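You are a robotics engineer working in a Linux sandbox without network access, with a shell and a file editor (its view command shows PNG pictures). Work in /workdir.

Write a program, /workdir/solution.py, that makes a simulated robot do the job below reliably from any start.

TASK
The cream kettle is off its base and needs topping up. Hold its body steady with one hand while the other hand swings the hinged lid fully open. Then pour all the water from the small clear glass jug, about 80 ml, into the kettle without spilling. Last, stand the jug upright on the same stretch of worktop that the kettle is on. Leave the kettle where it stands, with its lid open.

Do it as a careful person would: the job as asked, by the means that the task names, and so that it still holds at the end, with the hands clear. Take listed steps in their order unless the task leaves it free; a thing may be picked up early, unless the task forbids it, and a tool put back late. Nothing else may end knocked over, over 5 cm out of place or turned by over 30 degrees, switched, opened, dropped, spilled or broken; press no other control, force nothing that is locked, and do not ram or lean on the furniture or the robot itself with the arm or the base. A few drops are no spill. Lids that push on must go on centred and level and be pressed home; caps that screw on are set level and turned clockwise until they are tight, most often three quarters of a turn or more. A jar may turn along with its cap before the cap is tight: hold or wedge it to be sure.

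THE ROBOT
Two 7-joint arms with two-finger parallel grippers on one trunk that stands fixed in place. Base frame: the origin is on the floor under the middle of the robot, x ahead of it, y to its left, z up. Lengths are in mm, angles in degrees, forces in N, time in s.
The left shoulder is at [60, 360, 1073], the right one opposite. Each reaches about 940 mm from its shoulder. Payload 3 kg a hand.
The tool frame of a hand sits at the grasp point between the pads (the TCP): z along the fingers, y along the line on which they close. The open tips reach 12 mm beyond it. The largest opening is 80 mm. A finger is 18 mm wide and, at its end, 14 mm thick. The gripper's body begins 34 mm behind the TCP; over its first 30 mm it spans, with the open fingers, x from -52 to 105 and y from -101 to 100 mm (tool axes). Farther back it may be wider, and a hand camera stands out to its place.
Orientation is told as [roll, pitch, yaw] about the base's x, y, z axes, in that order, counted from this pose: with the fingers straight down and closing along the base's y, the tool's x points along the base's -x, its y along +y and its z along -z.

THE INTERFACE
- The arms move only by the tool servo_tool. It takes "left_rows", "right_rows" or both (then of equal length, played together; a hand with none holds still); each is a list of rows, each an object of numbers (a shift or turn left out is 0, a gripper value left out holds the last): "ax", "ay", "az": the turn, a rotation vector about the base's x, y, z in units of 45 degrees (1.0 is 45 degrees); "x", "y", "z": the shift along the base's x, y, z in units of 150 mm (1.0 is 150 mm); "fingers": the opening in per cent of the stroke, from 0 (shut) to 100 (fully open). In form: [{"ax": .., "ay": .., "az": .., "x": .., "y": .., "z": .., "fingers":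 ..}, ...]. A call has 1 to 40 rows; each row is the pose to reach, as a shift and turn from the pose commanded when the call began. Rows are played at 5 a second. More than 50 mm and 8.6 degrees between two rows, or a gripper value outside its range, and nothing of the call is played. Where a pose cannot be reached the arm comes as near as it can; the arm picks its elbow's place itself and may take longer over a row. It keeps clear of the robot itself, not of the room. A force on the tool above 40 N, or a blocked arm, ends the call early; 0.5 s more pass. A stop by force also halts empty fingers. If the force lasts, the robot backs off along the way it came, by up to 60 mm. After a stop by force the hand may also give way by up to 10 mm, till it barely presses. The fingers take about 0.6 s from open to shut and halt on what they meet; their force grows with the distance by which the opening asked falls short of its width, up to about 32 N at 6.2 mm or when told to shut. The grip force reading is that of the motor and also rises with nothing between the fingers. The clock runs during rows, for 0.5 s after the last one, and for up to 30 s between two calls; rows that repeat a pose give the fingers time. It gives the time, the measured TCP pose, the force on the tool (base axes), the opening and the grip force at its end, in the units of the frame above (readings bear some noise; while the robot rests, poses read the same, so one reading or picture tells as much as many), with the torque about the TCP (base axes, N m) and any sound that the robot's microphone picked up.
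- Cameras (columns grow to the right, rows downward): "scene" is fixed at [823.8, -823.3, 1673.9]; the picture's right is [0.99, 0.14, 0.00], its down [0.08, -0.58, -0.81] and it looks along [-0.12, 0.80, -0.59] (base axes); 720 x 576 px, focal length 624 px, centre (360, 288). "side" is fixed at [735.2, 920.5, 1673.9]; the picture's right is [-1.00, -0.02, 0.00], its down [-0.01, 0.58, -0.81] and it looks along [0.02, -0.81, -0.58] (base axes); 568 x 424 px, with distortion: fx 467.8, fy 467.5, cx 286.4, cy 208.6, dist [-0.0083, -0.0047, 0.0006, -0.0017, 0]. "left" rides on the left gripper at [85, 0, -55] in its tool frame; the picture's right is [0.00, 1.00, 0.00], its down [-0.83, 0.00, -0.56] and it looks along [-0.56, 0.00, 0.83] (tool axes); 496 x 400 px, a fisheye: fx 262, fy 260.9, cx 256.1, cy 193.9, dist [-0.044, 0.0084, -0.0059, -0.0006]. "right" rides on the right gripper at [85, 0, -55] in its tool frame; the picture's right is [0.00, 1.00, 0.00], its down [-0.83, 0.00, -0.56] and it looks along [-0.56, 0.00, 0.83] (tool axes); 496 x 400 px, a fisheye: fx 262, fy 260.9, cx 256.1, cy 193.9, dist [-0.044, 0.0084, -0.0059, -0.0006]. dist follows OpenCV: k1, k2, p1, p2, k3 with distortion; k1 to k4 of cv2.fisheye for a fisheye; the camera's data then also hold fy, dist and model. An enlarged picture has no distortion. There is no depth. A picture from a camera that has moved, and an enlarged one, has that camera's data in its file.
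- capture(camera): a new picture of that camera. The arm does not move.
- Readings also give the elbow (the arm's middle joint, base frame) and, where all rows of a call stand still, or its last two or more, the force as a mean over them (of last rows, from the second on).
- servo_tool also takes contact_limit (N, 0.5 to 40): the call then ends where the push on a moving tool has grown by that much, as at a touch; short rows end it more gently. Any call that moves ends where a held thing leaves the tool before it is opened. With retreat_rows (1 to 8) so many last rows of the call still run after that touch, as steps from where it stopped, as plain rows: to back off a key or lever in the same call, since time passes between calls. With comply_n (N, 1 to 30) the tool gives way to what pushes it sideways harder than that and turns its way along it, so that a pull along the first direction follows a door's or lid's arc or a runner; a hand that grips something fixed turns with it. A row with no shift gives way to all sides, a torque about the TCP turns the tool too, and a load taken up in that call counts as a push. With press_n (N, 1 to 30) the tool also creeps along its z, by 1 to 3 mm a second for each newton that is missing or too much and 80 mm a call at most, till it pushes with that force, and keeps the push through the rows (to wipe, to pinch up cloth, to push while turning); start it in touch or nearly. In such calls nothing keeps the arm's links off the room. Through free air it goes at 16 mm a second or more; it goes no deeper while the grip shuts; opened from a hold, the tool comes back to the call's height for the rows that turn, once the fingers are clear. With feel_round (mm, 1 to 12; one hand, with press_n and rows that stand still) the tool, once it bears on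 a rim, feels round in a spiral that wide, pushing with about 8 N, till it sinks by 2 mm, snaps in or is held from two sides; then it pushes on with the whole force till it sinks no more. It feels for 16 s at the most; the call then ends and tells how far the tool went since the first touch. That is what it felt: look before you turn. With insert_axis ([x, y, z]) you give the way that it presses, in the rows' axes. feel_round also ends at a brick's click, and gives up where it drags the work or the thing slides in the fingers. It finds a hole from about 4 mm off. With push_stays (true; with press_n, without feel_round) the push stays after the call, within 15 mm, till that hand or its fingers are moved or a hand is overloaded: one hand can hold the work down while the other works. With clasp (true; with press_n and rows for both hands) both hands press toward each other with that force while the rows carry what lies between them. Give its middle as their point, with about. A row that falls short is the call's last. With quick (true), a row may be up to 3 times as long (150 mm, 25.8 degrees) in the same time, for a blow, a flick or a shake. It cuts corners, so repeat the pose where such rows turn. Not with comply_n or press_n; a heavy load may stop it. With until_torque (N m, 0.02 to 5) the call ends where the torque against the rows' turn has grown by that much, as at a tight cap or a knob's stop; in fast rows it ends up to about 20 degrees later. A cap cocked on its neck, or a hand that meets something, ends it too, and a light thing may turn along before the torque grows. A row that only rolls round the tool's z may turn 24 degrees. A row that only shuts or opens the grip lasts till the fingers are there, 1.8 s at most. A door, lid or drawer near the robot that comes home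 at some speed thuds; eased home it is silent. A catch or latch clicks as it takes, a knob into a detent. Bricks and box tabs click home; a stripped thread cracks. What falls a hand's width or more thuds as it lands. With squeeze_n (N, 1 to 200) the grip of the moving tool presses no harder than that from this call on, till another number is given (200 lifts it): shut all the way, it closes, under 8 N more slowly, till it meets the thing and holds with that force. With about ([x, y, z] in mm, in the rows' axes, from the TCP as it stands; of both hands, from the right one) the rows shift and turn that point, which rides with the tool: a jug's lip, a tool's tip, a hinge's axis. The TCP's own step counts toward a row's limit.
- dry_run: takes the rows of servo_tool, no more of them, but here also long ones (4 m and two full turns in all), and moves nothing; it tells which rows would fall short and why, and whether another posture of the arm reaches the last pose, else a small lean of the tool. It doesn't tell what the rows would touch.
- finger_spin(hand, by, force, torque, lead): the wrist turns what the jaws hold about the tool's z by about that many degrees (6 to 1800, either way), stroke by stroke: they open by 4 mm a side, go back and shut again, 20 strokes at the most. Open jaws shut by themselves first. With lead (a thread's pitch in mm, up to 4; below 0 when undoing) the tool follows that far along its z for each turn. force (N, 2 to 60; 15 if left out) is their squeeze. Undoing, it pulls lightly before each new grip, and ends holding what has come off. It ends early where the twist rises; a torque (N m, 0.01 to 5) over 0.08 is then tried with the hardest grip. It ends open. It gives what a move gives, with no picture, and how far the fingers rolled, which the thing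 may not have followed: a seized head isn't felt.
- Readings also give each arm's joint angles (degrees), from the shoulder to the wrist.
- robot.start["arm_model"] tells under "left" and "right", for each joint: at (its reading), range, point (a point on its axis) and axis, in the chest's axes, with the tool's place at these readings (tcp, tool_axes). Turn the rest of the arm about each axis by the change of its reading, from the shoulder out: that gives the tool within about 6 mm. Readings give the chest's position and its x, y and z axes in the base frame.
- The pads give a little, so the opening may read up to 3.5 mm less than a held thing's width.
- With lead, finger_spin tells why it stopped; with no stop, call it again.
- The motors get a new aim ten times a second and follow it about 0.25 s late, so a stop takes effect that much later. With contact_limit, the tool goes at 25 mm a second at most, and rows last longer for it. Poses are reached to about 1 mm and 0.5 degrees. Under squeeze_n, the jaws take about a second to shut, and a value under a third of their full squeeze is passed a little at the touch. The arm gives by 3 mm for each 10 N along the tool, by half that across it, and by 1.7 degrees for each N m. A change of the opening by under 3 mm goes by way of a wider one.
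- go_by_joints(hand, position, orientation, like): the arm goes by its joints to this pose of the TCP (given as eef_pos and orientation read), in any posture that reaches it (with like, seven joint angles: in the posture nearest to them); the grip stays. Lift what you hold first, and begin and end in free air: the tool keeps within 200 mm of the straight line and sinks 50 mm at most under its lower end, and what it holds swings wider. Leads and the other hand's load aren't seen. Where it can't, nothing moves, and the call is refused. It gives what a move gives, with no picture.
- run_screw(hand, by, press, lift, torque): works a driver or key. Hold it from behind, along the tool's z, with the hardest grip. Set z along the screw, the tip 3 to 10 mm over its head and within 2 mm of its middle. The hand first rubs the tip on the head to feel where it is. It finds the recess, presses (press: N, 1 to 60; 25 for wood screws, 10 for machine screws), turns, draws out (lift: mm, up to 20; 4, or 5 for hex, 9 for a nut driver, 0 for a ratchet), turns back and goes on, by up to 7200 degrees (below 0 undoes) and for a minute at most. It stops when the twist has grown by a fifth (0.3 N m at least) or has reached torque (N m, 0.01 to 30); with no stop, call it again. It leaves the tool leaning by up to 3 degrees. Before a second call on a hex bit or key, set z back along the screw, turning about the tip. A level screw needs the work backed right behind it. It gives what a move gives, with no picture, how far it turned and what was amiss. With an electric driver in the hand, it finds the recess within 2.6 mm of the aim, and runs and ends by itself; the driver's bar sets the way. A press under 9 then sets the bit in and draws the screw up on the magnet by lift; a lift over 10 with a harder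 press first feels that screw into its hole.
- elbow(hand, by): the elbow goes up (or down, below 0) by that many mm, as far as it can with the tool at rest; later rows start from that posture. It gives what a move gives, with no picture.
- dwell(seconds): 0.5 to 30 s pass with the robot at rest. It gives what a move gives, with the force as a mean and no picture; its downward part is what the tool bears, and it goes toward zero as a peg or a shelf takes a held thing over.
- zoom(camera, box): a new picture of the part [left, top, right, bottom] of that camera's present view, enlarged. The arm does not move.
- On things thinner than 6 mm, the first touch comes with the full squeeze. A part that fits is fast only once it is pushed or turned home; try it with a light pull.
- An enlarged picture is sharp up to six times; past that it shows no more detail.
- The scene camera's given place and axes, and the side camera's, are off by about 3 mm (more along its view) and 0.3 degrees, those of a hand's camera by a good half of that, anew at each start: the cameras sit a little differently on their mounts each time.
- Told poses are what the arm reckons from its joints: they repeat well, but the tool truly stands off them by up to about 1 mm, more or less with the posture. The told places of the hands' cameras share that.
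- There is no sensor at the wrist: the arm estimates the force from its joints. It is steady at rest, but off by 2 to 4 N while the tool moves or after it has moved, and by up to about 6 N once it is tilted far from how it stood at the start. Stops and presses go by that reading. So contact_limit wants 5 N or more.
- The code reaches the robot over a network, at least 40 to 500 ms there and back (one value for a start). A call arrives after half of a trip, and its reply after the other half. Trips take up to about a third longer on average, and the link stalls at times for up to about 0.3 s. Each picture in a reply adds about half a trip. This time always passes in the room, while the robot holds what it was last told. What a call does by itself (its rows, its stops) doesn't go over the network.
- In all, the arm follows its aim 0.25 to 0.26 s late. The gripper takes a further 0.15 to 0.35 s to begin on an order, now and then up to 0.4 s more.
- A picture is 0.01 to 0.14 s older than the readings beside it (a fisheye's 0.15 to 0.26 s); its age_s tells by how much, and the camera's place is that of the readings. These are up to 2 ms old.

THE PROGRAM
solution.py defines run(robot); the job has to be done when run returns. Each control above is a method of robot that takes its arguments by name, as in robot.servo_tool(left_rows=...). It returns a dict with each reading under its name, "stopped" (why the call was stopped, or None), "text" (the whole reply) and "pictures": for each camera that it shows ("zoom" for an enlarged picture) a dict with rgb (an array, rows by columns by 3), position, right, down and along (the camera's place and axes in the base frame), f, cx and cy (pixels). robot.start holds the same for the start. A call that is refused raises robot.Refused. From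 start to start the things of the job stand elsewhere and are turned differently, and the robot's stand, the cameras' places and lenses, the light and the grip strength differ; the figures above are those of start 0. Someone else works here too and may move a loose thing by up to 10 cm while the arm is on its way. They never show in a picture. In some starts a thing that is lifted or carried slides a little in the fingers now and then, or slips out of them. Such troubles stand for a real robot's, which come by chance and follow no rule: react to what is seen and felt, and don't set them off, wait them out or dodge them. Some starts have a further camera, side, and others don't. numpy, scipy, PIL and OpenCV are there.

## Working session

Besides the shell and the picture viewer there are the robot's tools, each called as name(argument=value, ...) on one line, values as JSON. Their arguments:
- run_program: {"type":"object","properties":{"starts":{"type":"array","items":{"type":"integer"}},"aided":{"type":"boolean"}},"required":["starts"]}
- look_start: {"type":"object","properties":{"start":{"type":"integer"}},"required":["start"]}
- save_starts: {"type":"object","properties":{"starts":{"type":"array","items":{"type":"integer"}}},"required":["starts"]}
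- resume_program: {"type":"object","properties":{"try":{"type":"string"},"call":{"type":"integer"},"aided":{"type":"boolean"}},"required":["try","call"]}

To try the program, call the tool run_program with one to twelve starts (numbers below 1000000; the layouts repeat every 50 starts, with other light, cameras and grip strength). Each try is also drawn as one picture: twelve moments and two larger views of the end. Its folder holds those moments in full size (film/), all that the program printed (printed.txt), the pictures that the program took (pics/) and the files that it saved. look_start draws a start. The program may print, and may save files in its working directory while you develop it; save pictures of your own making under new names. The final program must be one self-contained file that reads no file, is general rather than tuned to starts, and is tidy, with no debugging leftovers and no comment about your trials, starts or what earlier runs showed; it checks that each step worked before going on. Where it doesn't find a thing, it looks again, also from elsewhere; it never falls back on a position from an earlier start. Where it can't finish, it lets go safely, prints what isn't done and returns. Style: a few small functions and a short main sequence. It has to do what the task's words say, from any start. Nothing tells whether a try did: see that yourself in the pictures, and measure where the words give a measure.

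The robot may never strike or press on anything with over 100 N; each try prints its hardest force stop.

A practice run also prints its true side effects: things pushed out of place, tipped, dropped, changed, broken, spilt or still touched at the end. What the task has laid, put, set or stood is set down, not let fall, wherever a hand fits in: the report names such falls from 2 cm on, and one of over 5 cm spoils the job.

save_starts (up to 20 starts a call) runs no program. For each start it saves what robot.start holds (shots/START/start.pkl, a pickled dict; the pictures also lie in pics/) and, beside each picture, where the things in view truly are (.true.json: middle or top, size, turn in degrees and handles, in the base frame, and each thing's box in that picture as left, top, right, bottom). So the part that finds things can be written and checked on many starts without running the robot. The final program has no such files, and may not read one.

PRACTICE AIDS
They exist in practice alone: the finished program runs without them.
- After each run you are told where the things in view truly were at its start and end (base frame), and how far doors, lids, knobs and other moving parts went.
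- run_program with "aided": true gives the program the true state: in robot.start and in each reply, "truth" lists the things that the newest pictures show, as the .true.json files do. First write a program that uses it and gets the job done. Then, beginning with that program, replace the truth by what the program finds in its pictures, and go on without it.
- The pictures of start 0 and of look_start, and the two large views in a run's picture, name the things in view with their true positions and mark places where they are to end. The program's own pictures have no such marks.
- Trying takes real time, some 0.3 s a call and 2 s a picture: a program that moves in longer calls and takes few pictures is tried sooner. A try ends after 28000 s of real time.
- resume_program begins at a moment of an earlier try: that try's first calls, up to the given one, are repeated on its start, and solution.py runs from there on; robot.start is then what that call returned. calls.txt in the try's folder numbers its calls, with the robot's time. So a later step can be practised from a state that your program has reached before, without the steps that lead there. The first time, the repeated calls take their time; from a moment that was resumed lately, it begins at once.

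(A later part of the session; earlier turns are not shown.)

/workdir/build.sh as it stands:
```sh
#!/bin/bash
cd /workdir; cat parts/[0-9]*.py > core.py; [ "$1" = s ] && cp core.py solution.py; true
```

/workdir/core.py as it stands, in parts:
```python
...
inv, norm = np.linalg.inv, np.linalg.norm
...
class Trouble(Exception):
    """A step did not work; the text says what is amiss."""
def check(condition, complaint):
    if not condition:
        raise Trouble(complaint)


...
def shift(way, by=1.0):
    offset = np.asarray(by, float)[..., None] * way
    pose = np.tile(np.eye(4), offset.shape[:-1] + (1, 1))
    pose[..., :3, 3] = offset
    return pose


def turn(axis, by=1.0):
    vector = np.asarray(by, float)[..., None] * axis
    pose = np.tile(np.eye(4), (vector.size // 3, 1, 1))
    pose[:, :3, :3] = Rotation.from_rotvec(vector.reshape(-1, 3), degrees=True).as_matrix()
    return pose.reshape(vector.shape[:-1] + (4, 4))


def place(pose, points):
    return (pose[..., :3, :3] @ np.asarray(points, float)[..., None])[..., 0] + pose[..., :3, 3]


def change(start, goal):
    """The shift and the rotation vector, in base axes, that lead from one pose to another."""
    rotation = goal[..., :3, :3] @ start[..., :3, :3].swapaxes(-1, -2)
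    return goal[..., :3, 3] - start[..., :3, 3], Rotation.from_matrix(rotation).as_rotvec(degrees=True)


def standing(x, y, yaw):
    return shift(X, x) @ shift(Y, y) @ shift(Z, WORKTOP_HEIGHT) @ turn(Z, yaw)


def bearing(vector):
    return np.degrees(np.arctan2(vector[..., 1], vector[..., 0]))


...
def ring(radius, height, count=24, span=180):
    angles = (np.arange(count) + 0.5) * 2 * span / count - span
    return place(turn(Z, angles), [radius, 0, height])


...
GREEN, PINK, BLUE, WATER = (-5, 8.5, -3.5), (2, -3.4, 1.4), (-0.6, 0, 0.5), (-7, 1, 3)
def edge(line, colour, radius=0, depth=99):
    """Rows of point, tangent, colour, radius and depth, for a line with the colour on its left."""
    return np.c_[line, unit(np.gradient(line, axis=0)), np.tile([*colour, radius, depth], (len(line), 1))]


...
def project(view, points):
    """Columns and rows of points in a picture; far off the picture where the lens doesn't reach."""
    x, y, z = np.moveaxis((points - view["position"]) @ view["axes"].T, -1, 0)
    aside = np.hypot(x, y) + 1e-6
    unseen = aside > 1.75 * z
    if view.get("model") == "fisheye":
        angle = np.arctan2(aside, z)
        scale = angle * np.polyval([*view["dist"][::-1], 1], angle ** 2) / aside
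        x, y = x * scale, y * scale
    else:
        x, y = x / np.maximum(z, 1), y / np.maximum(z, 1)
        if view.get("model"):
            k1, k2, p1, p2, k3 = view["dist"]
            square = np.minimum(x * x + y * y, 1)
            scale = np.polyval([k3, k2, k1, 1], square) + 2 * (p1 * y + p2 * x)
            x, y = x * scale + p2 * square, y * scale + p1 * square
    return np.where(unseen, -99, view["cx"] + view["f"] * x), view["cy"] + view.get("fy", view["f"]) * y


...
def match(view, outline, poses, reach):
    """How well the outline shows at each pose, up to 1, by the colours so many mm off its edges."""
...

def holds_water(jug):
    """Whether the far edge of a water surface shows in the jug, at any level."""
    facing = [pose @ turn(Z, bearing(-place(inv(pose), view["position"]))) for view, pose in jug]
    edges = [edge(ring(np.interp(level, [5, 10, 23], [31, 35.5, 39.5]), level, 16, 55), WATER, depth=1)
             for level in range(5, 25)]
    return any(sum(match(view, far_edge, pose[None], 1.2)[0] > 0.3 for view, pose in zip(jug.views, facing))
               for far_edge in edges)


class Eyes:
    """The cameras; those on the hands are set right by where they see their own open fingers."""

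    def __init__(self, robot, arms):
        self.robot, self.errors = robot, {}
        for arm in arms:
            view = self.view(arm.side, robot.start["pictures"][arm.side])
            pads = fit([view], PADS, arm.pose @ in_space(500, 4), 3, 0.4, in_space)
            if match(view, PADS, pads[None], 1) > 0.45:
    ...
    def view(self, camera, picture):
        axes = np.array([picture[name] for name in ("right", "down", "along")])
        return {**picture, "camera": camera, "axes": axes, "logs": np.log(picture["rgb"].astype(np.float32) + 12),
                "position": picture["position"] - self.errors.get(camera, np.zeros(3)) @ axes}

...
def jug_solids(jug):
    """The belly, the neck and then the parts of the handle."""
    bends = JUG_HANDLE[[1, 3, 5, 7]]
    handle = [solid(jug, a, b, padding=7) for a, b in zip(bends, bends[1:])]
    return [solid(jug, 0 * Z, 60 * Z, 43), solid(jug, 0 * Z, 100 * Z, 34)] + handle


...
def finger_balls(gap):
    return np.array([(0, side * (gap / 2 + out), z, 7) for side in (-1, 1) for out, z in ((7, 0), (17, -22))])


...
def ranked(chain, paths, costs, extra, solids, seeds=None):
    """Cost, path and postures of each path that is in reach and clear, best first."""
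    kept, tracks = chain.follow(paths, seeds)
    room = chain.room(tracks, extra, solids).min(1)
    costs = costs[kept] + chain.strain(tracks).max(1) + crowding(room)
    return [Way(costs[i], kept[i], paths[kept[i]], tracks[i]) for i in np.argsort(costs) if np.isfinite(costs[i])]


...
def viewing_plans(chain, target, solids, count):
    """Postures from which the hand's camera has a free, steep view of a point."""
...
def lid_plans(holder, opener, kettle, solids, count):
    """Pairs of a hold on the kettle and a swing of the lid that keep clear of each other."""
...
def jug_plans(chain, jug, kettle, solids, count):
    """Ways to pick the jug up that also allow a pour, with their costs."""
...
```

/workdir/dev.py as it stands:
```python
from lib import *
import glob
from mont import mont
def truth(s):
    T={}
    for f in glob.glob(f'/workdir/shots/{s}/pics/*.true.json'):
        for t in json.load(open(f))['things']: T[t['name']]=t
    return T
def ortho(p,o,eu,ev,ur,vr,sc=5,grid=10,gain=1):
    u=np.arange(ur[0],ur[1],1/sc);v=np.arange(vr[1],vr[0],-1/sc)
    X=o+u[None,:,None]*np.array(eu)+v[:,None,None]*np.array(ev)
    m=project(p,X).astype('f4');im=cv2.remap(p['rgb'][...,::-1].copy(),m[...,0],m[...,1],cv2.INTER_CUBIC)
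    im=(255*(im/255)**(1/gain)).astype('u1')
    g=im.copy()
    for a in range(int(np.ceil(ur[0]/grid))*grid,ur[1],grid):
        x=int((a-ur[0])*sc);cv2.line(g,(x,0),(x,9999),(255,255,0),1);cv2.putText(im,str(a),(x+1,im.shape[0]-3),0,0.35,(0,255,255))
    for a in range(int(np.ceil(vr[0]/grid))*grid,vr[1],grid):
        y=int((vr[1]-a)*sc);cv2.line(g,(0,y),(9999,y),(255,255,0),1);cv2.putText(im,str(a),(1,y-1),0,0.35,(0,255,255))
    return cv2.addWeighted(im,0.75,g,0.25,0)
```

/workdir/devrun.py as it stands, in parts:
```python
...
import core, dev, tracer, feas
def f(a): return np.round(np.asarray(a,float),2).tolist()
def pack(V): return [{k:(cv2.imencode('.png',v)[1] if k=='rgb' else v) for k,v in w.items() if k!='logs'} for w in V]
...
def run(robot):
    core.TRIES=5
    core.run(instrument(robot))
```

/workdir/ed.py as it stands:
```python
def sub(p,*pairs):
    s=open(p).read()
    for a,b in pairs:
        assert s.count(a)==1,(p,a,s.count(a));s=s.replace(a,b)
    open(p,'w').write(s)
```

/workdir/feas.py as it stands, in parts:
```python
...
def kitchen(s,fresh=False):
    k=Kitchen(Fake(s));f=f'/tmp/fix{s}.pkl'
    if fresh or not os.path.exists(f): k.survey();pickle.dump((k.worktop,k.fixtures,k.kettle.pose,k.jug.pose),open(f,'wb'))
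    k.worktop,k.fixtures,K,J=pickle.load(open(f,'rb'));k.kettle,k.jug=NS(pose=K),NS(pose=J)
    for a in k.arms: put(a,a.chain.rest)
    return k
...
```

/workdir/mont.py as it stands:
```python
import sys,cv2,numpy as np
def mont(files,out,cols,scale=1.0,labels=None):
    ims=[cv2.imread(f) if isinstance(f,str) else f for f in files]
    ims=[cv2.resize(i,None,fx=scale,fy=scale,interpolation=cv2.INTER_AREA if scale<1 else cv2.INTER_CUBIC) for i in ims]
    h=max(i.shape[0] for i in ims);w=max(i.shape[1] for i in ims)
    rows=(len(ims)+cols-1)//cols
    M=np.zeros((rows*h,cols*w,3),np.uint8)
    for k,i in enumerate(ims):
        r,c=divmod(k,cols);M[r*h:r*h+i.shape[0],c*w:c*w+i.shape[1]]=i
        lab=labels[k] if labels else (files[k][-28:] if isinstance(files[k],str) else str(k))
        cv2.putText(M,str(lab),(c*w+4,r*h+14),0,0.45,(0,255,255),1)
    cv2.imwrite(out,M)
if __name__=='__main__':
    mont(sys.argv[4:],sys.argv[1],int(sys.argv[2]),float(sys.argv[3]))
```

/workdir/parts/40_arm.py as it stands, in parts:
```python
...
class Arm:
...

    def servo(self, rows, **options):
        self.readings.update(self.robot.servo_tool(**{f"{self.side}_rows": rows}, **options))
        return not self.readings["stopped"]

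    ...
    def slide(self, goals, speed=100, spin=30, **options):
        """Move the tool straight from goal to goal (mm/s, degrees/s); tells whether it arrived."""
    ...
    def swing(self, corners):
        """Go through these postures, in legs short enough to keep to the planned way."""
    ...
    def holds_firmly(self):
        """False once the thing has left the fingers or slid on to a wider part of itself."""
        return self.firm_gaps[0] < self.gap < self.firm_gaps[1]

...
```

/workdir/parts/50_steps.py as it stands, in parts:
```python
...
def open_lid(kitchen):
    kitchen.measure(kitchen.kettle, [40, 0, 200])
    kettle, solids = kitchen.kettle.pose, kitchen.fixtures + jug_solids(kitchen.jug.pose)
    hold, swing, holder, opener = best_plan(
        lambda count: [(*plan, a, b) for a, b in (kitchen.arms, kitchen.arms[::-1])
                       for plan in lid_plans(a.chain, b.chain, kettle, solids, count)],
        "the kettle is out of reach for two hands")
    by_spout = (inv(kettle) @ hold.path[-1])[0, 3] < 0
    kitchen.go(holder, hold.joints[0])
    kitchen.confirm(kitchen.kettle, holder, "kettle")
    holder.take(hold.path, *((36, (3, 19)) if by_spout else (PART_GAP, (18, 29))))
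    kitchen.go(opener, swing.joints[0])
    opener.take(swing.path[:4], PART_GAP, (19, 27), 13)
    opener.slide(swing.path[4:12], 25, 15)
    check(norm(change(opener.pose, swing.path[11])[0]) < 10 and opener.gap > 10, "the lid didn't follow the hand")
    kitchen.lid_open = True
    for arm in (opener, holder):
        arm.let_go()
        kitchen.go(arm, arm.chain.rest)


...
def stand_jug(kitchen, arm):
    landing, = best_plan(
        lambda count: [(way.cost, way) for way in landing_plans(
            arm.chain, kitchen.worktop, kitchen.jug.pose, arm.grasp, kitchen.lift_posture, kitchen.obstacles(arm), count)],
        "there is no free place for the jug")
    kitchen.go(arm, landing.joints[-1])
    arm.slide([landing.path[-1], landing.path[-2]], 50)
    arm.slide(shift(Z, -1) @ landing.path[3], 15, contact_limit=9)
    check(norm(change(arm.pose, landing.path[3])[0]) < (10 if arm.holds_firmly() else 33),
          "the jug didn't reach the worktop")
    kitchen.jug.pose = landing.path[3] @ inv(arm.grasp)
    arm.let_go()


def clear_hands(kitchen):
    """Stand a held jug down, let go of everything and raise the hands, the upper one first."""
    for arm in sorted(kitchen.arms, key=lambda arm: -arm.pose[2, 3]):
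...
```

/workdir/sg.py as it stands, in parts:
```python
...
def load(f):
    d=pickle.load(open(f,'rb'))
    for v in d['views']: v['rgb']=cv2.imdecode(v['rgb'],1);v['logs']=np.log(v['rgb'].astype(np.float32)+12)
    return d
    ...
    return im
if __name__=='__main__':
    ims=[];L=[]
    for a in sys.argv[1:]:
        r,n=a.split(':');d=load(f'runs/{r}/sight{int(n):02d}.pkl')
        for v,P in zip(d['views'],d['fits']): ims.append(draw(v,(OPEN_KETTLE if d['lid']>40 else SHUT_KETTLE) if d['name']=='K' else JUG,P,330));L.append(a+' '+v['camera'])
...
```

```bash
cd /workdir; python - <<'E'
from ed import sub
sub('parts/50_steps.py',
('''    check(norm(change(arm.pose, landing.path[3])[0]) < (10 if arm.holds_firmly() else 33),
          "the jug didn't reach the worktop")
    kitchen.jug.pose = landing.path[3] @ inv(arm.grasp)
''','''    kitchen.jug.pose = landing.path[3] @ inv(arm.grasp)
    if arm.distance(landing.path[3]) > (10 if arm.holds_firmly() else 33):
        kitchen.fixtures += jug_solids(kitchen.jug.pose)
        arm.slide(shift(Z, 60) @ landing.path[-1], 50)
        raise Trouble("the jug met something above the worktop")
'''),
('norm(change(opener.pose, swing.path[11])[0]) < 10','opener.distance(swing.path[11]) < 7'))
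sub('parts/40_arm.py',
('''    def servo(self''','''    def distance(self, pose):
        return norm(change(self.pose, pose)[0])

    def servo(self'''))
sub('devrun.py',("    core.TRIES=5\n","    core.TRIES=5\n    if NOSIDE: robot.start['pictures'].pop('side',None)\n"),("def f(a)","NOSIDE=True\ndef f(a)"))
E
./build.sh; cp devrun.py solution.py
```

```text
(no output)
```

run_program(starts=[101,102,104,105,107,109,112,14,117,118,121,124], aided=true)

```text
start 101: the program ran to its end; ended at 218 s after 79 calls; force stops 0; side effects: none; picture: runs/026_start101/film.png
truly, at the start (base frame, mm): kettle middle [571.0, -181.0, 1008.0], turned -45.0 degrees; kettle lid middle [552.0, -161.0, 1109.0], turned to -0.0 degrees (shut 0.0, open 82.0); glass jug middle [625.0, 133.0, 960.0], turned 80.0 degrees; right sink unit worktop top [788.0, 27.0, 910.0], turned -90.0 degrees
truly, at the end (base frame, mm): kettle middle [572.0, -180.0, 1008.0], turned -45.0 degrees; kettle lid middle [588.0, -195.0, 1166.0], turned to 81.8 degrees (shut 0.0, open 82.0); glass jug middle [634.0, 129.0, 960.0], turned 72.0 degrees; right sink unit worktop top [788.0, 27.0, 910.0], turned -90.0 degrees
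truly, parts that move: kettle lid turns from 0 (shut) to 82 (open) degrees: -0 at the start, -0 to 82 on the way, 81.8 at the end; kettle switch turns from 0 (shut) to 14 (open) degrees: -0 at the start, -0 to -0 on the way, 0 at the end; sink unit cupboard drawer slides from 0 (shut) to 475 (open) mm: 0 at the start, 0 to 0 on the way, 0 at the end
Done.

start 102: the program ran to its end; ended at 233 s after 89 calls; force stops 0; side effects: none; picture: runs/026_start102/film.png
truly, at the start (base frame, mm): kettle middle [606.0, 12.0, 1008.0], turned 35.0 degrees; kettle lid middle [582.0, -4.0, 1109.0], turned to -0.0 degrees (shut 0.0, open 82.0); glass jug middle [632.0, 352.0, 960.0], turned 3.0 degrees; right sink unit worktop top [788.0, 27.0, 910.0], turned -90.0 degrees
truly, at the end (base frame, mm): kettle middle [606.0, 12.0, 1008.0], turned 35.0 degrees; kettle lid middle [623.0, 25.0, 1166.0], turned to 81.8 degrees (shut 0.0, open 82.0); glass jug middle [620.0, 329.0, 960.0], turned -2.0 degrees; right sink unit worktop top [788.0, 27.0, 910.0], turned -90.0 degrees
truly, parts that move: kettle lid turns from 0 (shut) to 82 (open) degrees: -0 at the start, -0 to 81.9 on the way, 81.8 at the end; kettle switch turns from 0 (shut) to 14 (open) degrees: -0 at the start, -0 to -0 on the way, 0 at the end; sink unit cupboard drawer slides from 0 (shut) to 475 (open) mm: 0 at the start, 0 to 0 on the way, 0 at the end
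Done.

start 104: the program ran to its end; ended at 284 s after 111 calls; force stops 0; side effects: none; picture: runs/026_start104/film.png
truly, at the start (base frame, mm): kettle middle [627.0, 20.0, 1008.0], turned -134.0 degrees; kettle lid middle [647.0, 40.0, 1109.0], turned to -0.0 degrees (shut 0.0, open 82.0); glass jug middle [517.0, 401.0, 960.0], turned 91.0 degrees; right sink unit worktop top [788.0, 78.0, 910.0], turned -90.0 degrees
truly, at the end (base frame, mm): kettle middle [628.0, 20.0, 1008.0], turned -134.0 degrees; kettle lid middle [613.0, 4.0, 1166.0], turned to 81.8 degrees (shut 0.0, open 82.0); glass jug middle [568.0, 349.0, 960.0], turned 82.0 degrees; right sink unit worktop top [788.0, 78.0, 910.0], turned -90.0 degrees
truly, parts that move: kettle lid turns from 0 (shut) to 82 (open) degrees: -0 at the start, -0 to 81.9 on the way, 81.8 at the end; kettle switch turns from 0 (shut) to 14 (open) degrees: -0 at the start, -0 to -0 on the way, 0 at the end; sink unit cupboard drawer slides from 0 (shut) to 475 (open) mm: 0 at the start, 0 to 0 on the way, 0 at the end
Setback: the jug slipped as it was lifted.
Done.

start 105: the program ran to its end; ended at 514 s after 201 calls; force stops 0; side effects: none; picture: runs/026_start105/film.png
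truly, at the start (base frame, mm): kettle middle [593.0, -164.0, 1008.0], turned -47.0 degrees; kettle lid middle [575.0, -143.0, 1109.0], turned to -0.0 degrees (shut 0.0, open 82.0); glass jug middle [705.0, 55.0, 960.0], turned -34.0 degrees; right sink unit worktop top [788.0, -22.0, 910.0], turned -90.0 degrees; kettle switch middle [539.0, -247.0, 932.0], turned to -0.0 degrees (shut 0.0, open 14.0)
truly, at the end (base frame, mm): kettle middle [592.0, -165.0, 1008.0], turned -49.0 degrees; kettle lid middle [606.0, -181.0, 1166.0], turned to 81.8 degrees (shut 0.0, open 82.0); glass jug middle [759.0, 23.0, 960.0], turned -45.0 degrees; right sink unit worktop top [788.0, -22.0, 910.0], turned -90.0 degrees
truly, parts that move: kettle lid turns from 0 (shut) to 82 (open) degrees: -0 at the start, -0 to 82 on the way, 81.8 at the end; kettle switch turns from 0 (shut) to 14 (open) degrees: -0 at the start, -0 to -0 on the way, 0 at the end; sink unit cupboard drawer slides from 0 (shut) to 475 (open) mm: 0 at the start, 0 to 0 on the way, 0 at the end
Setback: the jug isn't where it was.
Not done: pouring the water, standing the jug down.

start 107: the program ran to its end; ended at 242 s after 90 calls; force stops 0; side effects: none; picture: runs/026_start107/film.png
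truly, at the start (base frame, mm): kettle middle [688.0, -158.0, 1008.0], turned 106.0 degrees; kettle lid middle [695.0, -185.0, 1109.0], turned to -0.0 degrees (shut 0.0, open 82.0); glass jug middle [622.0, 287.0, 960.0], turned -121.0 degrees; right sink unit worktop top [788.0, 78.0, 910.0], turned -90.0 degrees
truly, at the end (base frame, mm): kettle middle [689.0, -157.0, 1008.0], turned 106.0 degrees; kettle lid middle [683.0, -136.0, 1166.0], turned to 81.8 degrees (shut 0.0, open 82.0); glass jug middle [616.0, 274.0, 960.0], turned -124.0 degrees; right sink unit worktop top [788.0, 78.0, 910.0], turned -90.0 degrees
truly, parts that move: kettle lid turns from 0 (shut) to 82 (open) degrees: -0 at the start, -0 to 81.9 on the way, 81.8 at the end; kettle switch turns from 0 (shut) to 14 (open) degrees: -0 at the start, -0 to -0 on the way, 0 at the end; sink unit cupboard drawer slides from 0 (shut) to 475 (open) mm: 0 at the start, 0 to 0 on the way, 0 at the end
Done.

start 109: the program ran to its end; ended at 211 s after 87 calls; force stops 0; side effects: none; picture: runs/026_start109/film.png
truly, at the start (base frame, mm): kettle middle [612.0, -122.0, 1008.0], turned 31.0 degrees; kettle lid middle [588.0, -136.0, 1109.0], turned to -0.0 degrees (shut 0.0, open 82.0); glass jug middle [559.0, 423.0, 960.0], turned -97.0 degrees; right sink unit worktop top [788.0, 78.0, 910.0], turned -90.0 degrees
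truly, at the end (base frame, mm): kettle middle [611.0, -121.0, 1008.0], turned 31.0 degrees; kettle lid middle [629.0, -109.0, 1166.0], turned to 81.8 degrees (shut 0.0, open 82.0); glass jug middle [568.0, 360.0, 960.0], turned -87.0 degrees; right sink unit worktop top [788.0, 78.0, 910.0], turned -90.0 degrees
truly, parts that move: kettle lid turns from 0 (shut) to 82 (open) degrees: -0 at the start, -0 to 82 on the way, 81.8 at the end; kettle switch turns from 0 (shut) to 14 (open) degrees: -0 at the start, -0 to -0 on the way, 0 at the end; sink unit cupboard drawer slides from 0 (shut) to 475 (open) mm: 0 at the start, 0 to 0 on the way, 0 at the end
Done.

start 112: the program ran to its end; ended at 214 s after 88 calls; force stops 0; side effects: none; picture: runs/026_start112/film.png
truly, at the start (base frame, mm): kettle middle [620.0, -91.0, 1008.0], turned 124.0 degrees; kettle lid middle [636.0, -114.0, 1109.0], turned to -0.0 degrees (shut 0.0, open 82.0); glass jug middle [735.0, 121.0, 960.0], turned -26.0 degrees; right sink unit worktop top [788.0, 27.0, 910.0], turned -90.0 degrees
truly, at the end (base frame, mm): kettle middle [619.0, -91.0, 1008.0], turned 125.0 degrees; kettle lid middle [606.0, -73.0, 1166.0], turned to 81.8 degrees (shut 0.0, open 82.0); glass jug middle [745.0, 138.0, 960.0], turned -25.0 degrees; right sink unit worktop top [788.0, 27.0, 910.0], turned -90.0 degrees
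truly, parts that move: kettle lid turns from 0 (shut) to 82 (open) degrees: -0 at the start, -0 to 82 on the way, 81.8 at the end; kettle switch turns from 0 (shut) to 14 (open) degrees: -0 at the start, -0 to -0 on the way, 0 at the end; sink unit cupboard drawer slides from 0 (shut) to 475 (open) mm: 0 at the start, 0 to 0 on the way, 0 at the end
Done.

start 14: the program ran to its end; ended at 220 s after 85 calls; force stops 0; side effects: none; picture: runs/026_start14/film.png
truly, at the start (base frame, mm): kettle middle [603.0, -238.0, 1008.0], turned -73.0 degrees; kettle lid middle [596.0, -211.0, 1109.0], turned to -0.0 degrees (shut 0.0, open 82.0); glass jug middle [611.0, 257.0, 960.0], turned 53.0 degrees; right sink unit worktop top [788.0, -22.0, 910.0], turned -90.0 degrees
truly, at the end (base frame, mm): kettle middle [603.0, -238.0, 1008.0], turned -73.0 degrees; kettle lid middle [610.0, -258.0, 1166.0], turned to 81.8 degrees (shut 0.0, open 82.0); glass jug middle [606.0, 240.0, 960.0], turned 47.0 degrees; right sink unit worktop top [788.0, -22.0, 910.0], turned -90.0 degrees
truly, parts that move: kettle lid turns from 0 (shut) to 82 (open) degrees: -0 at the start, -0 to 82 on the way, 81.8 at the end; kettle switch turns from 0 (shut) to 14 (open) degrees: -0 at the start, -0 to -0 on the way, 0 at the end; sink unit cupboard drawer slides from 0 (shut) to 475 (open) mm: 0 at the start, 0 to 0 on the way, 0 at the end
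Done.

start 117: the program ran to its end; ended at 231 s after 89 calls; force stops 0; side effects: none; picture: runs/026_start117/film.png
truly, at the start (base frame, mm): kettle middle [609.0, 40.0, 1008.0], turned 161.0 degrees; kettle lid middle [636.0, 31.0, 1109.0], turned to -0.0 degrees (shut 0.0, open 82.0); glass jug middle [534.0, 243.0, 960.0], turned 7.0 degrees; right sink unit worktop top [788.0, -22.0, 910.0], turned -90.0 degrees
truly, at the end (base frame, mm): kettle middle [609.0, 40.0, 1008.0], turned 161.0 degrees; kettle lid middle [588.0, 47.0, 1166.0], turned to 81.8 degrees (shut 0.0, open 82.0); glass jug middle [588.0, 275.0, 960.0], turned -2.0 degrees; right sink unit worktop top [788.0, -22.0, 910.0], turned -90.0 degrees
truly, parts that move: kettle lid turns from 0 (shut) to 82 (open) degrees: -0 at the start, -0 to 81.9 on the way, 81.8 at the end; kettle switch turns from 0 (shut) to 14 (open) degrees: -0 at the start, -0 to -0 on the way, 0 at the end; sink unit cupboard drawer slides from 0 (shut) to 475 (open) mm: 0 at the start, 0 to 0 on the way, 0 at the end
Done.

start 118: the program ran to its end; ended at 243 s after 93 calls; force stops 0; side effects: none; picture: runs/026_start118/film.png
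truly, at the start (base frame, mm): kettle middle [658.0, -8.0, 1008.0], turned -153.0 degrees; kettle lid middle [683.0, 4.0, 1109.0], turned to -0.0 degrees (shut 0.0, open 82.0); glass jug middle [559.0, 299.0, 960.0], turned 100.0 degrees; right sink unit worktop top [788.0, -22.0, 910.0], turned -90.0 degrees
truly, at the end (base frame, mm): kettle middle [658.0, -8.0, 1008.0], turned -153.0 degrees; kettle lid middle [639.0, -19.0, 1166.0], turned to 81.8 degrees (shut 0.0, open 82.0); glass jug middle [563.0, 291.0, 960.0], turned 92.0 degrees; right sink unit worktop top [788.0, -22.0, 910.0], turned -90.0 degrees
truly, parts that move: kettle lid turns from 0 (shut) to 82 (open) degrees: -0 at the start, -0 to 81.9 on the way, 81.8 at the end; kettle switch turns from 0 (shut) to 14 (open) degrees: -0 at the start, -0 to -0 on the way, 0 at the end; sink unit cupboard drawer slides from 0 (shut) to 475 (open) mm: 0 at the start, 0 to 0 on the way, 0 at the end
Done.

start 121: the program ran to its end; ended at 228 s after 87 calls; force stops 0; side effects: none; picture: runs/026_start121/film.png
truly, at the start (base frame, mm): kettle middle [605.0, -227.0, 1008.0], turned 156.0 degrees; kettle lid middle [631.0, -239.0, 1109.0], turned to -0.0 degrees (shut 0.0, open 82.0); glass jug middle [616.0, 315.0, 960.0], turned 35.0 degrees; right sink unit worktop top [788.0, 27.0, 910.0], turned -90.0 degrees
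truly, at the end (base frame, mm): kettle middle [606.0, -226.0, 1008.0], turned 156.0 degrees; kettle lid middle [586.0, -218.0, 1166.0], turned to 81.8 degrees (shut 0.0, open 82.0); glass jug middle [613.0, 306.0, 960.0], turned 41.0 degrees; right sink unit worktop top [788.0, 27.0, 910.0], turned -90.0 degrees
truly, parts that move: kettle lid turns from 0 (shut) to 82 (open) degrees: -0 at the start, -0 to 81.8 on the way, 81.8 at the end; kettle switch turns from 0 (shut) to 14 (open) degrees: -0 at the start, -0 to -0 on the way, 0 at the end; sink unit cupboard drawer slides from 0 (shut) to 475 (open) mm: 0 at the start, 0 to 0 on the way, 0 at the end
Done.

start 124: the program ran to its end; ended at 206 s after 87 calls; force stops 0; side effects: none; picture: runs/026_start124/film.png
truly, at the start (base frame, mm): kettle middle [604.0, 18.0, 1008.0], turned 58.0 degrees; kettle lid middle [588.0, -6.0, 1109.0], turned to -0.0 degrees (shut 0.0, open 82.0); glass jug middle [799.0, 170.0, 960.0], turned 177.0 degrees; right sink unit worktop top [788.0, -22.0, 910.0], turned -90.0 degrees
truly, at the end (base frame, mm): kettle middle [604.0, 18.0, 1008.0], turned 58.0 degrees; kettle lid middle [615.0, 37.0, 1166.0], turned to 81.8 degrees (shut 0.0, open 82.0); glass jug middle [727.0, 200.0, 960.0], turned 168.0 degrees; right sink unit worktop top [788.0, -22.0, 910.0], turned -90.0 degrees
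truly, parts that move: kettle lid turns from 0 (shut) to 82 (open) degrees: -0 at the start, -0 to 82 on the way, 81.8 at the end; kettle switch turns from 0 (shut) to 14 (open) degrees: -0 at the start, -0 to -0 on the way, 0 at the end; sink unit cupboard drawer slides from 0 (shut) to 475 (open) mm: 0 at the start, 0 to 0 on the way, 0 at the end; tap spout turns from 0 (shut) to 60 (open) degrees: 0 at the start, 0 to 0 on the way, 0 at the end; tap lever turns from 0 (shut) to 40 (open) degrees: 0 at the start, 0 to 0 on the way, 0 at the end
Done.
```

```bash
cd /workdir; grep -v ' K err' runs/026_start105/log.txt | cut -c1-130; for s in 101 102 104 107 109 112 14 117 118 121 124; do echo == $s $(grep ' K err' runs/026_start$s/log.txt | head -5 | grep -oE '(open|shut) .*' | tr '\n' ' '); done
```

```text
5 101s #3 J err -1.0 -2.7 0.5 [0.47, 0.23, 0.24]  water True
8 141s #4 J err -0.7 -0.9 1.4 [0.68, 0.58, 0.64]  water True
12 172s plan lid left spout [3.8, 4.0]
17 201s #6 moved? K False err 0.0 -1.1 -0.7
37 364s #9 J err -1.3 -2.5 0.2 [0.47, 0.22, 0.23]  water True
42 396s #10 J err -1.5 -0.4 -0.5 [0.73]  water True
44 417s plan jug left 0.8+5.7 a46 az17 cam- h109 to72 dq32 aside 56
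49 442s #11 moved? J False err -1.5 -0.4 -0.5
60 525s #12 moved? K False err -0.9 -2.2 0.3
65 791s held mid off [0.0, -0.0, -1.0] tilt 93 93 gap 63.2
69 1117s held end off [0.0, -1.0, -1.0] tilt 124 124 gap 63.1
77 1171s held down off [1.0, -1.0, -1.0] tilt 1 0 gap 63.0
85 1217s #18 J err -0.1 -3.0 1.6 [0.47, 0.21, 0.23]  water True
88 1236s #19 J err 0.0 -1.2 1.7 [0.68, 0.58, 0.68]  water True
93 1249s #20 J err -0.9 -1.6 0.4 [0.67]  water False
95 1257s plan jug left 0.6+5.4 a47 az-6 cam- h69 to-66 dq27 aside -49
100 1270s #21 moved? J True err -71.1 -24.4 -0.6
100 1270s TROUBLE the jug isn't where it was
105 1294s #24 J err -0.4 -2.5 -0.4 [0.52, 0.12, 0.21]  water False
110 1319s #25 J err -1.1 -1.4 1.2 [0.74]  water False
112 1330s plan jug left 0.7+5.7 a45 az5 cam- h108 to-70 dq26 aside -54
117 1350s #26 moved? J False err -1.1 -1.4 1.2
128 1408s #27 moved? K False err -1.0 -2.6 0.6
133 1434s held mid off [1.0, -1.0, -1.0] tilt 93 93 gap 63.2
137 1447s held end off [1.0, -0.0, -1.0] tilt 124 124 gap 63.2
145 1481s held down off [1.0, -2.0, -1.0] tilt 0 0 gap 62.8
153 1522s #33 J err 0.1 -2.4 0.9 [0.52, 0.11, 0.19]  water True
156 1543s #34 J err -0.6 -1.3 6.7 [0.7, 0.39, 0.59]  water True
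161 1560s #35 J err -0.9 -1.2 -0.0 [0.76]  water False
163 1571s plan jug left 0.7+5.6 a44 az16 cam- h74 to-62 dq29 aside -50
168 1587s #36 moved? J False err -0.9 -1.2 -0.0
176 1623s #37 moved? K False err -1.0 -2.4 0.6
181 1653s held mid off [1.0, -0.0, -1.0] tilt 93 93 gap 62.8
185 1669s held end off [0.0, 0.0, -1.0] tilt 124 124 gap 62.8
190 1700s held down off [2.0, -1.0, -1.0] tilt 1 0 gap 62.6
198 1740s #43 J err -0.3 -1.7 0.7 [0.52, 0.12, 0.19]  water True
201 1763s #44 J err -0.7 -0.7 1.8 [0.71, 0.41, 0.63]  water True
== 101 shut 0.41 lid -0.14/-0.0 open 0.23 lid -0.15/-0.0 shut 0.33 lid -0.06/-0.0 shut 0.33 lid 0.30/81.9 open 0.38 lid 0.48/81.9
== 102 shut 0.49 lid -0.12/-0.0 open 0.24 lid -0.12/-0.0 shut 0.42 lid 0.00/-0.0 shut 0.39 lid 0.37/81.9 open 0.41 lid 0.37/81.9
== 104 shut 0.44 lid -0.11/-0.0 open 0.25 lid -0.11/-0.0 shut 0.34 lid -0.07/-0.0 shut 0.36 lid 0.31/81.9 open 0.37 lid 0.32/81.9
== 107 shut 0.39 lid -0.06/-0.0 open 0.20 lid -0.07/-0.0 shut 0.37 lid -0.12/-0.0 shut 0.26 lid 0.52/81.8 open 0.37 lid 0.55/81.8
== 109 shut 0.41 lid -0.08/-0.0 open 0.23 lid -0.09/-0.0 shut 0.40 lid -0.02/-0.0 shut 0.32 lid 0.43/81.8 open 0.39 lid 0.45/81.8
== 112 shut 0.40 lid -0.05/-0.0 open 0.19 lid -0.06/-0.0 shut 0.37 lid -0.04/-0.0 shut 0.24 lid 0.37/81.9 open 0.38 lid 0.51/81.9
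== 14 shut 0.45 lid -0.06/-0.0 open 0.20 lid -0.05/-0.0 shut 0.27 lid -0.17/-0.0 shut 0.32 lid 0.41/81.9 open 0.38 lid 0.41/81.9
== 117 shut 0.46 lid -0.07/-0.0 open 0.28 lid -0.07/-0.0 shut 0.33 lid 0.00/-0.0 shut 0.39 lid 0.23/81.9 open 0.38 lid 0.25/81.9
== 118 shut 0.50 lid -0.11/-0.0 open 0.30 lid -0.11/-0.0 shut 0.31 lid 0.02/-0.0 shut 0.43 lid 0.22/81.9 open 0.42 lid 0.23/81.9
== 121 shut 0.34 lid -0.10/-0.0 open 0.17 lid -0.11/-0.0 shut 0.32 lid -0.14/-0.0 shut 0.22 lid 0.22/81.8 open 0.28 lid 0.28/81.8
== 124 shut 0.45 lid -0.08/-0.0 open 0.22 lid -0.08/-0.0 shut 0.42 lid 0.03/-0.0 shut 0.32 lid 0.35/81.8 open 0.38 lid 0.37/81.8
```

```bash
cd /workdir; cat > w1.py <<'E'
from core import *
from sg import load
import dev,sys
ims=[];L=[]
def wscore(v,P):
    F=P @ turn(Z, bearing(-place(inv(P), v["position"])))
    s=[match(v,edge(ring(np.interp(l, [5, 10, 23], [31, 35.5, 39.5]), l, 16, 55), WATER, depth=1),F[None],1.2)[0] for l in range(5,25)]
    return max(s),5+int(np.argmax(s))
if __name__=='__main__':
  for a in sys.argv[1:]:
    r,n=a.split(':');d=load(f'runs/{r}/sight{int(n):02d}.pkl')
    for v,P in zip(d['views'],d['fits']):
        b=np.transpose(project(v,place(P,np.r_[ring(45,0),ring(45,100)])));m=(b.max(0)+b.min(0))/2;h=(b.max(0)-b.min(0)).max()*.5;k=200/h
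        im=cv2.warpAffine(v['rgb'][...,::-1].copy(),np.array([[k,0,(h-m[0])*k],[0,k,(h-m[1])*k]]),(400,400),flags=cv2.INTER_CUBIC)
        s,l=wscore(v,P);F=P @ turn(Z, bearing(-place(inv(P), v["position"])))
        for p in (np.transpose(project(v,place(F,ring(np.interp(l, [5, 10, 23], [31, 35.5, 39.5]), l, 5, 55))))-m+h)*k: cv2.circle(im,tuple(np.round(p).astype(int).tolist()),1,(0,0,255),-1)
        ims.append(im);L.append(f'{a[9:]} {v["camera"]} {s:.2f}@{l}')
  dev.mont(ims,'v/a.png',3,labels=L)
E
python w1.py 026_start105:4 026_start105:19 026_start105:34
```

```text
(no output)
```

View /workdir/v/a.png

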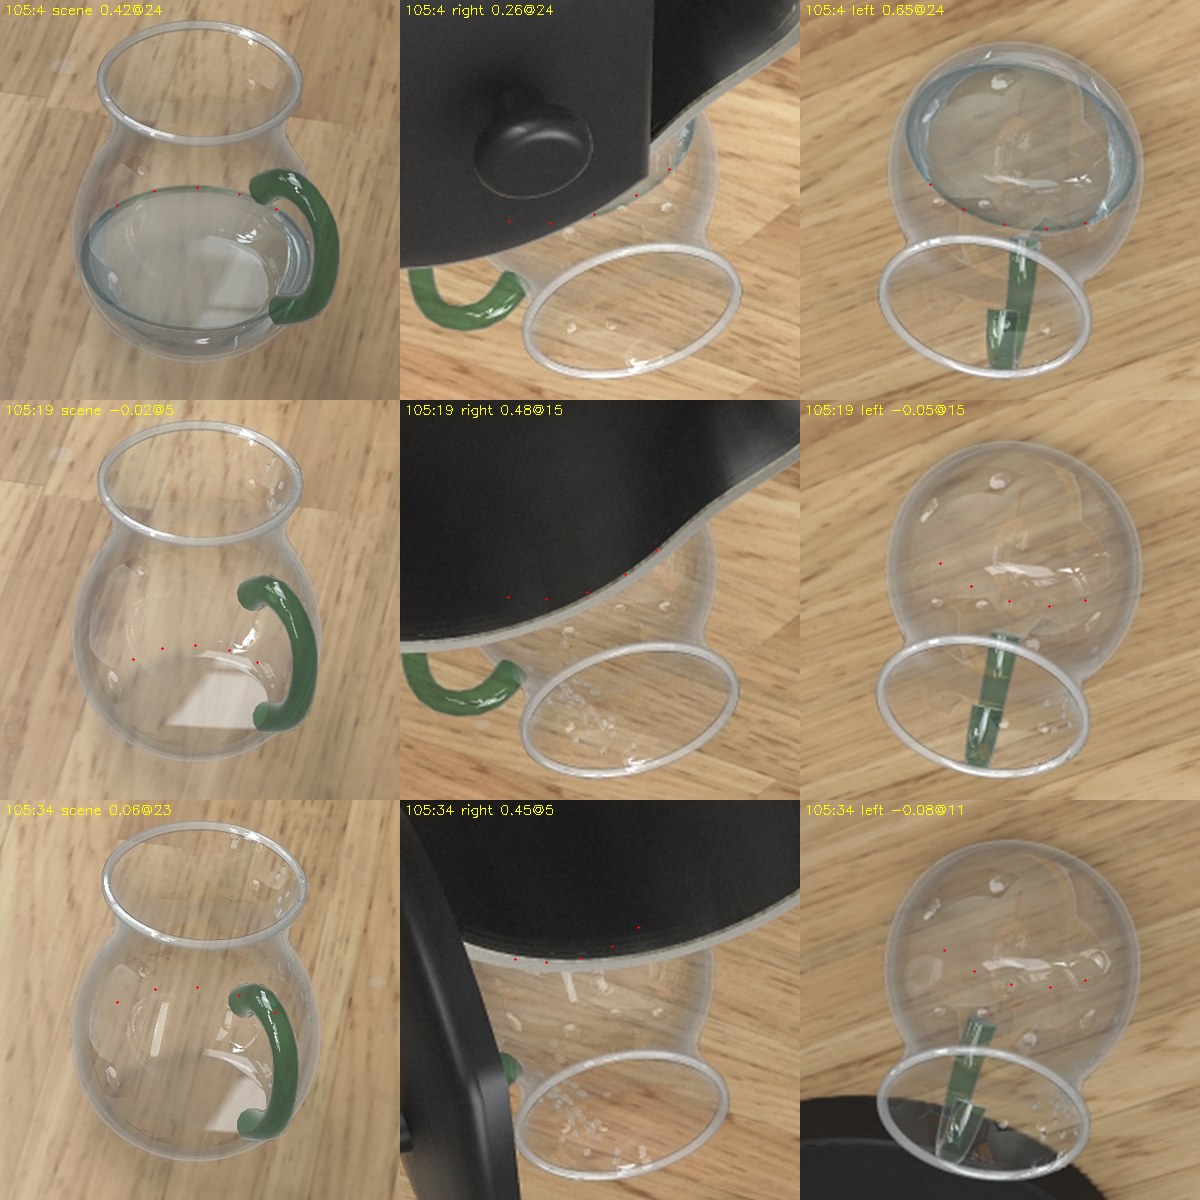

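```bash
cd /workdir; cat > w2.py <<'E'
from core import *
from sg import load
import glob,pickle
R=[]
for f in sorted(glob.glob('runs/02[3-9]_*/sight*.pkl')):
    d=pickle.load(open(f,'rb'))
    if d['name']!='J' or len(d['views'])<2 or d['views'][0]['f']<1000: continue
    d=load(f);S=[]
    for v,P in zip(d['views'],d['fits']):
        F=P @ turn(Z, bearing(-place(inv(P), v["position"])))
        S.append([match(v,edge(ring(np.interp(l, [5, 10, 23], [31, 35.5, 39.5]), l, 16, 55), WATER, depth=1),F[None],1.2)[0] for l in range(5,28)])
    S=np.array(S);m=S.max(1)
    R.append((bool(d.get('empty')),np.sort(m[:3])[-2],f[5:-4],np.round(m,2),S.argmax(1)+5,round(np.sort(S,0)[-2].max(),2),round(np.sort(S[:3],0)[-2].max(),2)))
R.sort(key=lambda r:r[:2])
for e in (False,True):
    X=[r for r in R if r[0]==e];print(len(X))
    for r in (X if e else X[:10]): print(r[0],*r[2:])
E
python w2.py
```

```text
43
False 025_start0/sight04 [-0.05 -0.07  0.73  0.74] [12 25 25 25] 0.73 -0.07
False 025_start70/sight04 [ 0.56 -0.04  0.64  0.73] [24 27 25 25] 0.64 0.56
False 025_start77/sight04 [0.6  0.15 0.61 0.77] [25 25 25 25] 0.61 0.6
False 023_start54/sight03 [0.58 0.61 0.84 0.7 ] [24 25 24 24] 0.7 0.61
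False 026_start105/sight04 [0.61 0.57 0.76] [25 26 25] 0.61 0.61
False 025_start76/sight04 [0.64 0.52 0.73 0.68] [26 25 25 25] 0.68 0.62
False 023_start62/sight03 [0.65 0.1  0.69 0.69] [24 20 25 25] 0.69 0.64
False 025_start74/sight04 [0.65 0.63 0.77 0.6 ] [25 25 25 25] 0.65 0.65
False 023_start53/sight03 [0.71 0.52 0.65 0.73] [25 25 24 25] 0.71 0.62
False 024_start53/sight03 [0.72 0.47 0.66 0.73] [25 25 24 25] 0.72 0.62
28
True 025_start72/sight17 [ 0.05 -0.06 -0.07  0.04] [ 9 13 15 15] -0.04 -0.06
True 024_start62/sight24 [ 0.19 -0.05 -0.05 -0.01] [23 20 15 17] -0.01 -0.05
True 025_start78/sight17 [-0.04 -0.02 -0.06 -0.02] [26 15 16 11] -0.04 -0.06
True 026_start105/sight44 [-0.03  0.53 -0.07] [ 5  6 10] -0.03 -0.03
True 025_start79/sight17 [-0.03  0.02 -0.07 -0.02] [14  5  9  8] -0.05 -0.05
True 026_start104/sight24 [-0.03 -0.03 -0.05] [ 5  9 24] -0.04 -0.04
True 025_start70/sight17 [-0.03 -0.02  0.03  0.02] [ 5  9 14  6] -0.03 -0.05
True 026_start105/sight19 [-0.02  0.48 -0.05] [ 5 15 15] -0.05 -0.05
True 025_start76/sight17 [-0.03 -0.02  0.02 -0.07] [ 5  5  6 15] -0.03 -0.03
True 025_start75/sight17 [-0.04 -0.02  0.07 -0.03] [ 7  5 14 15] -0.03 -0.04
True 026_start109/sight19 [-0.04  0.05 -0.02] [ 6 17 22] -0.04 -0.04
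True 025_start2/sight22 [-0.05 -0.02  0.01 -0.01] [ 7  7 11 17] -0.05 -0.05
True 026_start14/sight19 [-0.02 -0.03  0.07] [7 6 7] -0.02 -0.02
True 026_start121/sight19 [-0.01 -0.04  0.  ] [ 5  5 10] -0.04 -0.04
True 025_start77/sight17 [ 0.14 -0.01 -0.04 -0.07] [18  6 24  6] -0.03 -0.03
True 025_start71/sight21 [ 0.08 -0.04 -0.01  0.02] [ 5 16 12 21] -0.04 -0.04
True 026_start117/sight19 [-0.01 -0.    0.11] [ 7  9 12] -0.01 -0.01
True 025_start73/sight17 [ 0.03  0.   -0.06  0.04] [ 9 12  9  9] 0.03 -0.01
True 026_start112/sight19 [ 0.04  0.01 -0.11] [18 15  5] 0.0 0.0
True 026_start102/sight19 [ 0.02 -0.03  0.02] [17  8 12] -0.03 -0.03
True 025_start0/sight17 [ 0.02  0.09 -0.02  0.07] [ 5  5 13  5] 0.07 0.02
True 024_start65/sight38 [ 0.09 -0.    0.02 -0.02] [ 8  7  8 25] 0.02 0.02
True 026_start107/sight19 [0.02 0.06 0.03] [26  9 10] 0.01 0.01
True 026_start101/sight19 [0.11 0.01 0.03] [ 6  9 25] -0.01 -0.01
True 026_start124/sight19 [0.01 0.05 0.09] [ 5 25 10] -0.0 -0.0
True 026_start105/sight34 [ 0.06  0.45 -0.08] [23  5 11] -0.05 -0.05
True 025_start74/sight21 [0.01 0.06 0.13 0.02] [17 17 22 18] 0.06 0.06
True 026_start118/sight19 [ 0.09 -0.04  0.08] [19 14 11] 0.03 0.03
```

```bash
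cd /workdir; python - <<'E'
from ed import sub
s=open('parts/20_vision.py').read()
a=s.index('def holds_water');b=s.index('class Eyes')
s=s[:a]+'''def holds_water(jug):
    """Whether two views show the far edge of a water surface at the same level in the jug."""
    facing = [(view, pose @ turn(Z, [bearing(-place(inv(pose), view["position"]))])) for view, pose in jug]
    edges = [edge(ring(np.interp(level, [5, 10, 23], [31, 35.5, 39.5]), level, 16, 55), WATER, depth=1)
             for level in range(5, 30)]
    return any(sum(match(view, far_edge, pose, 1.2)[0] > 0.25 for view, pose in facing) > 1 for far_edge in edges)


'''+s[b:]
open('parts/20_vision.py','w').write(s)
E
./build.sh; awk 'length>120{print FILENAME": "FNR": "length}' parts/*.py; python -m pyflakes core.py; python -m pycodestyle --max-line-length=120 core.py | head; python - <<'E'
from core import *
import feas,scipy
print(scipy.__version__,np.__version__)
k=feas.kitchen(3);a=k.arms[0]
far=standing(1900,0,0)
print(len(jug_plans(a.chain,k.jug.pose,far,k.fixtures,300)),len(jug_plans(a.chain,far,k.kettle.pose,k.fixtures,300)),lid_plans(a.chain,k.arms[1].chain,far,k.fixtures,100),viewing_plans(a.chain,far[:3,3],k.fixtures,50))
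print(ranked(a.chain,np.empty((0,5,4,4)),np.empty(0),finger_balls(3),k.fixtures,np.empty((0,7))))
E
```

```text
parts/30_plan.py: 277: 125
parts/50_steps.py: 25: 122
parts/50_steps.py: 46: 124
parts/50_steps.py: 141: 123
1.16.1 2.3.5
0 0 [] []
[]
python3.13: No module named pyflakes
python3.13: No module named pycodestyle
```

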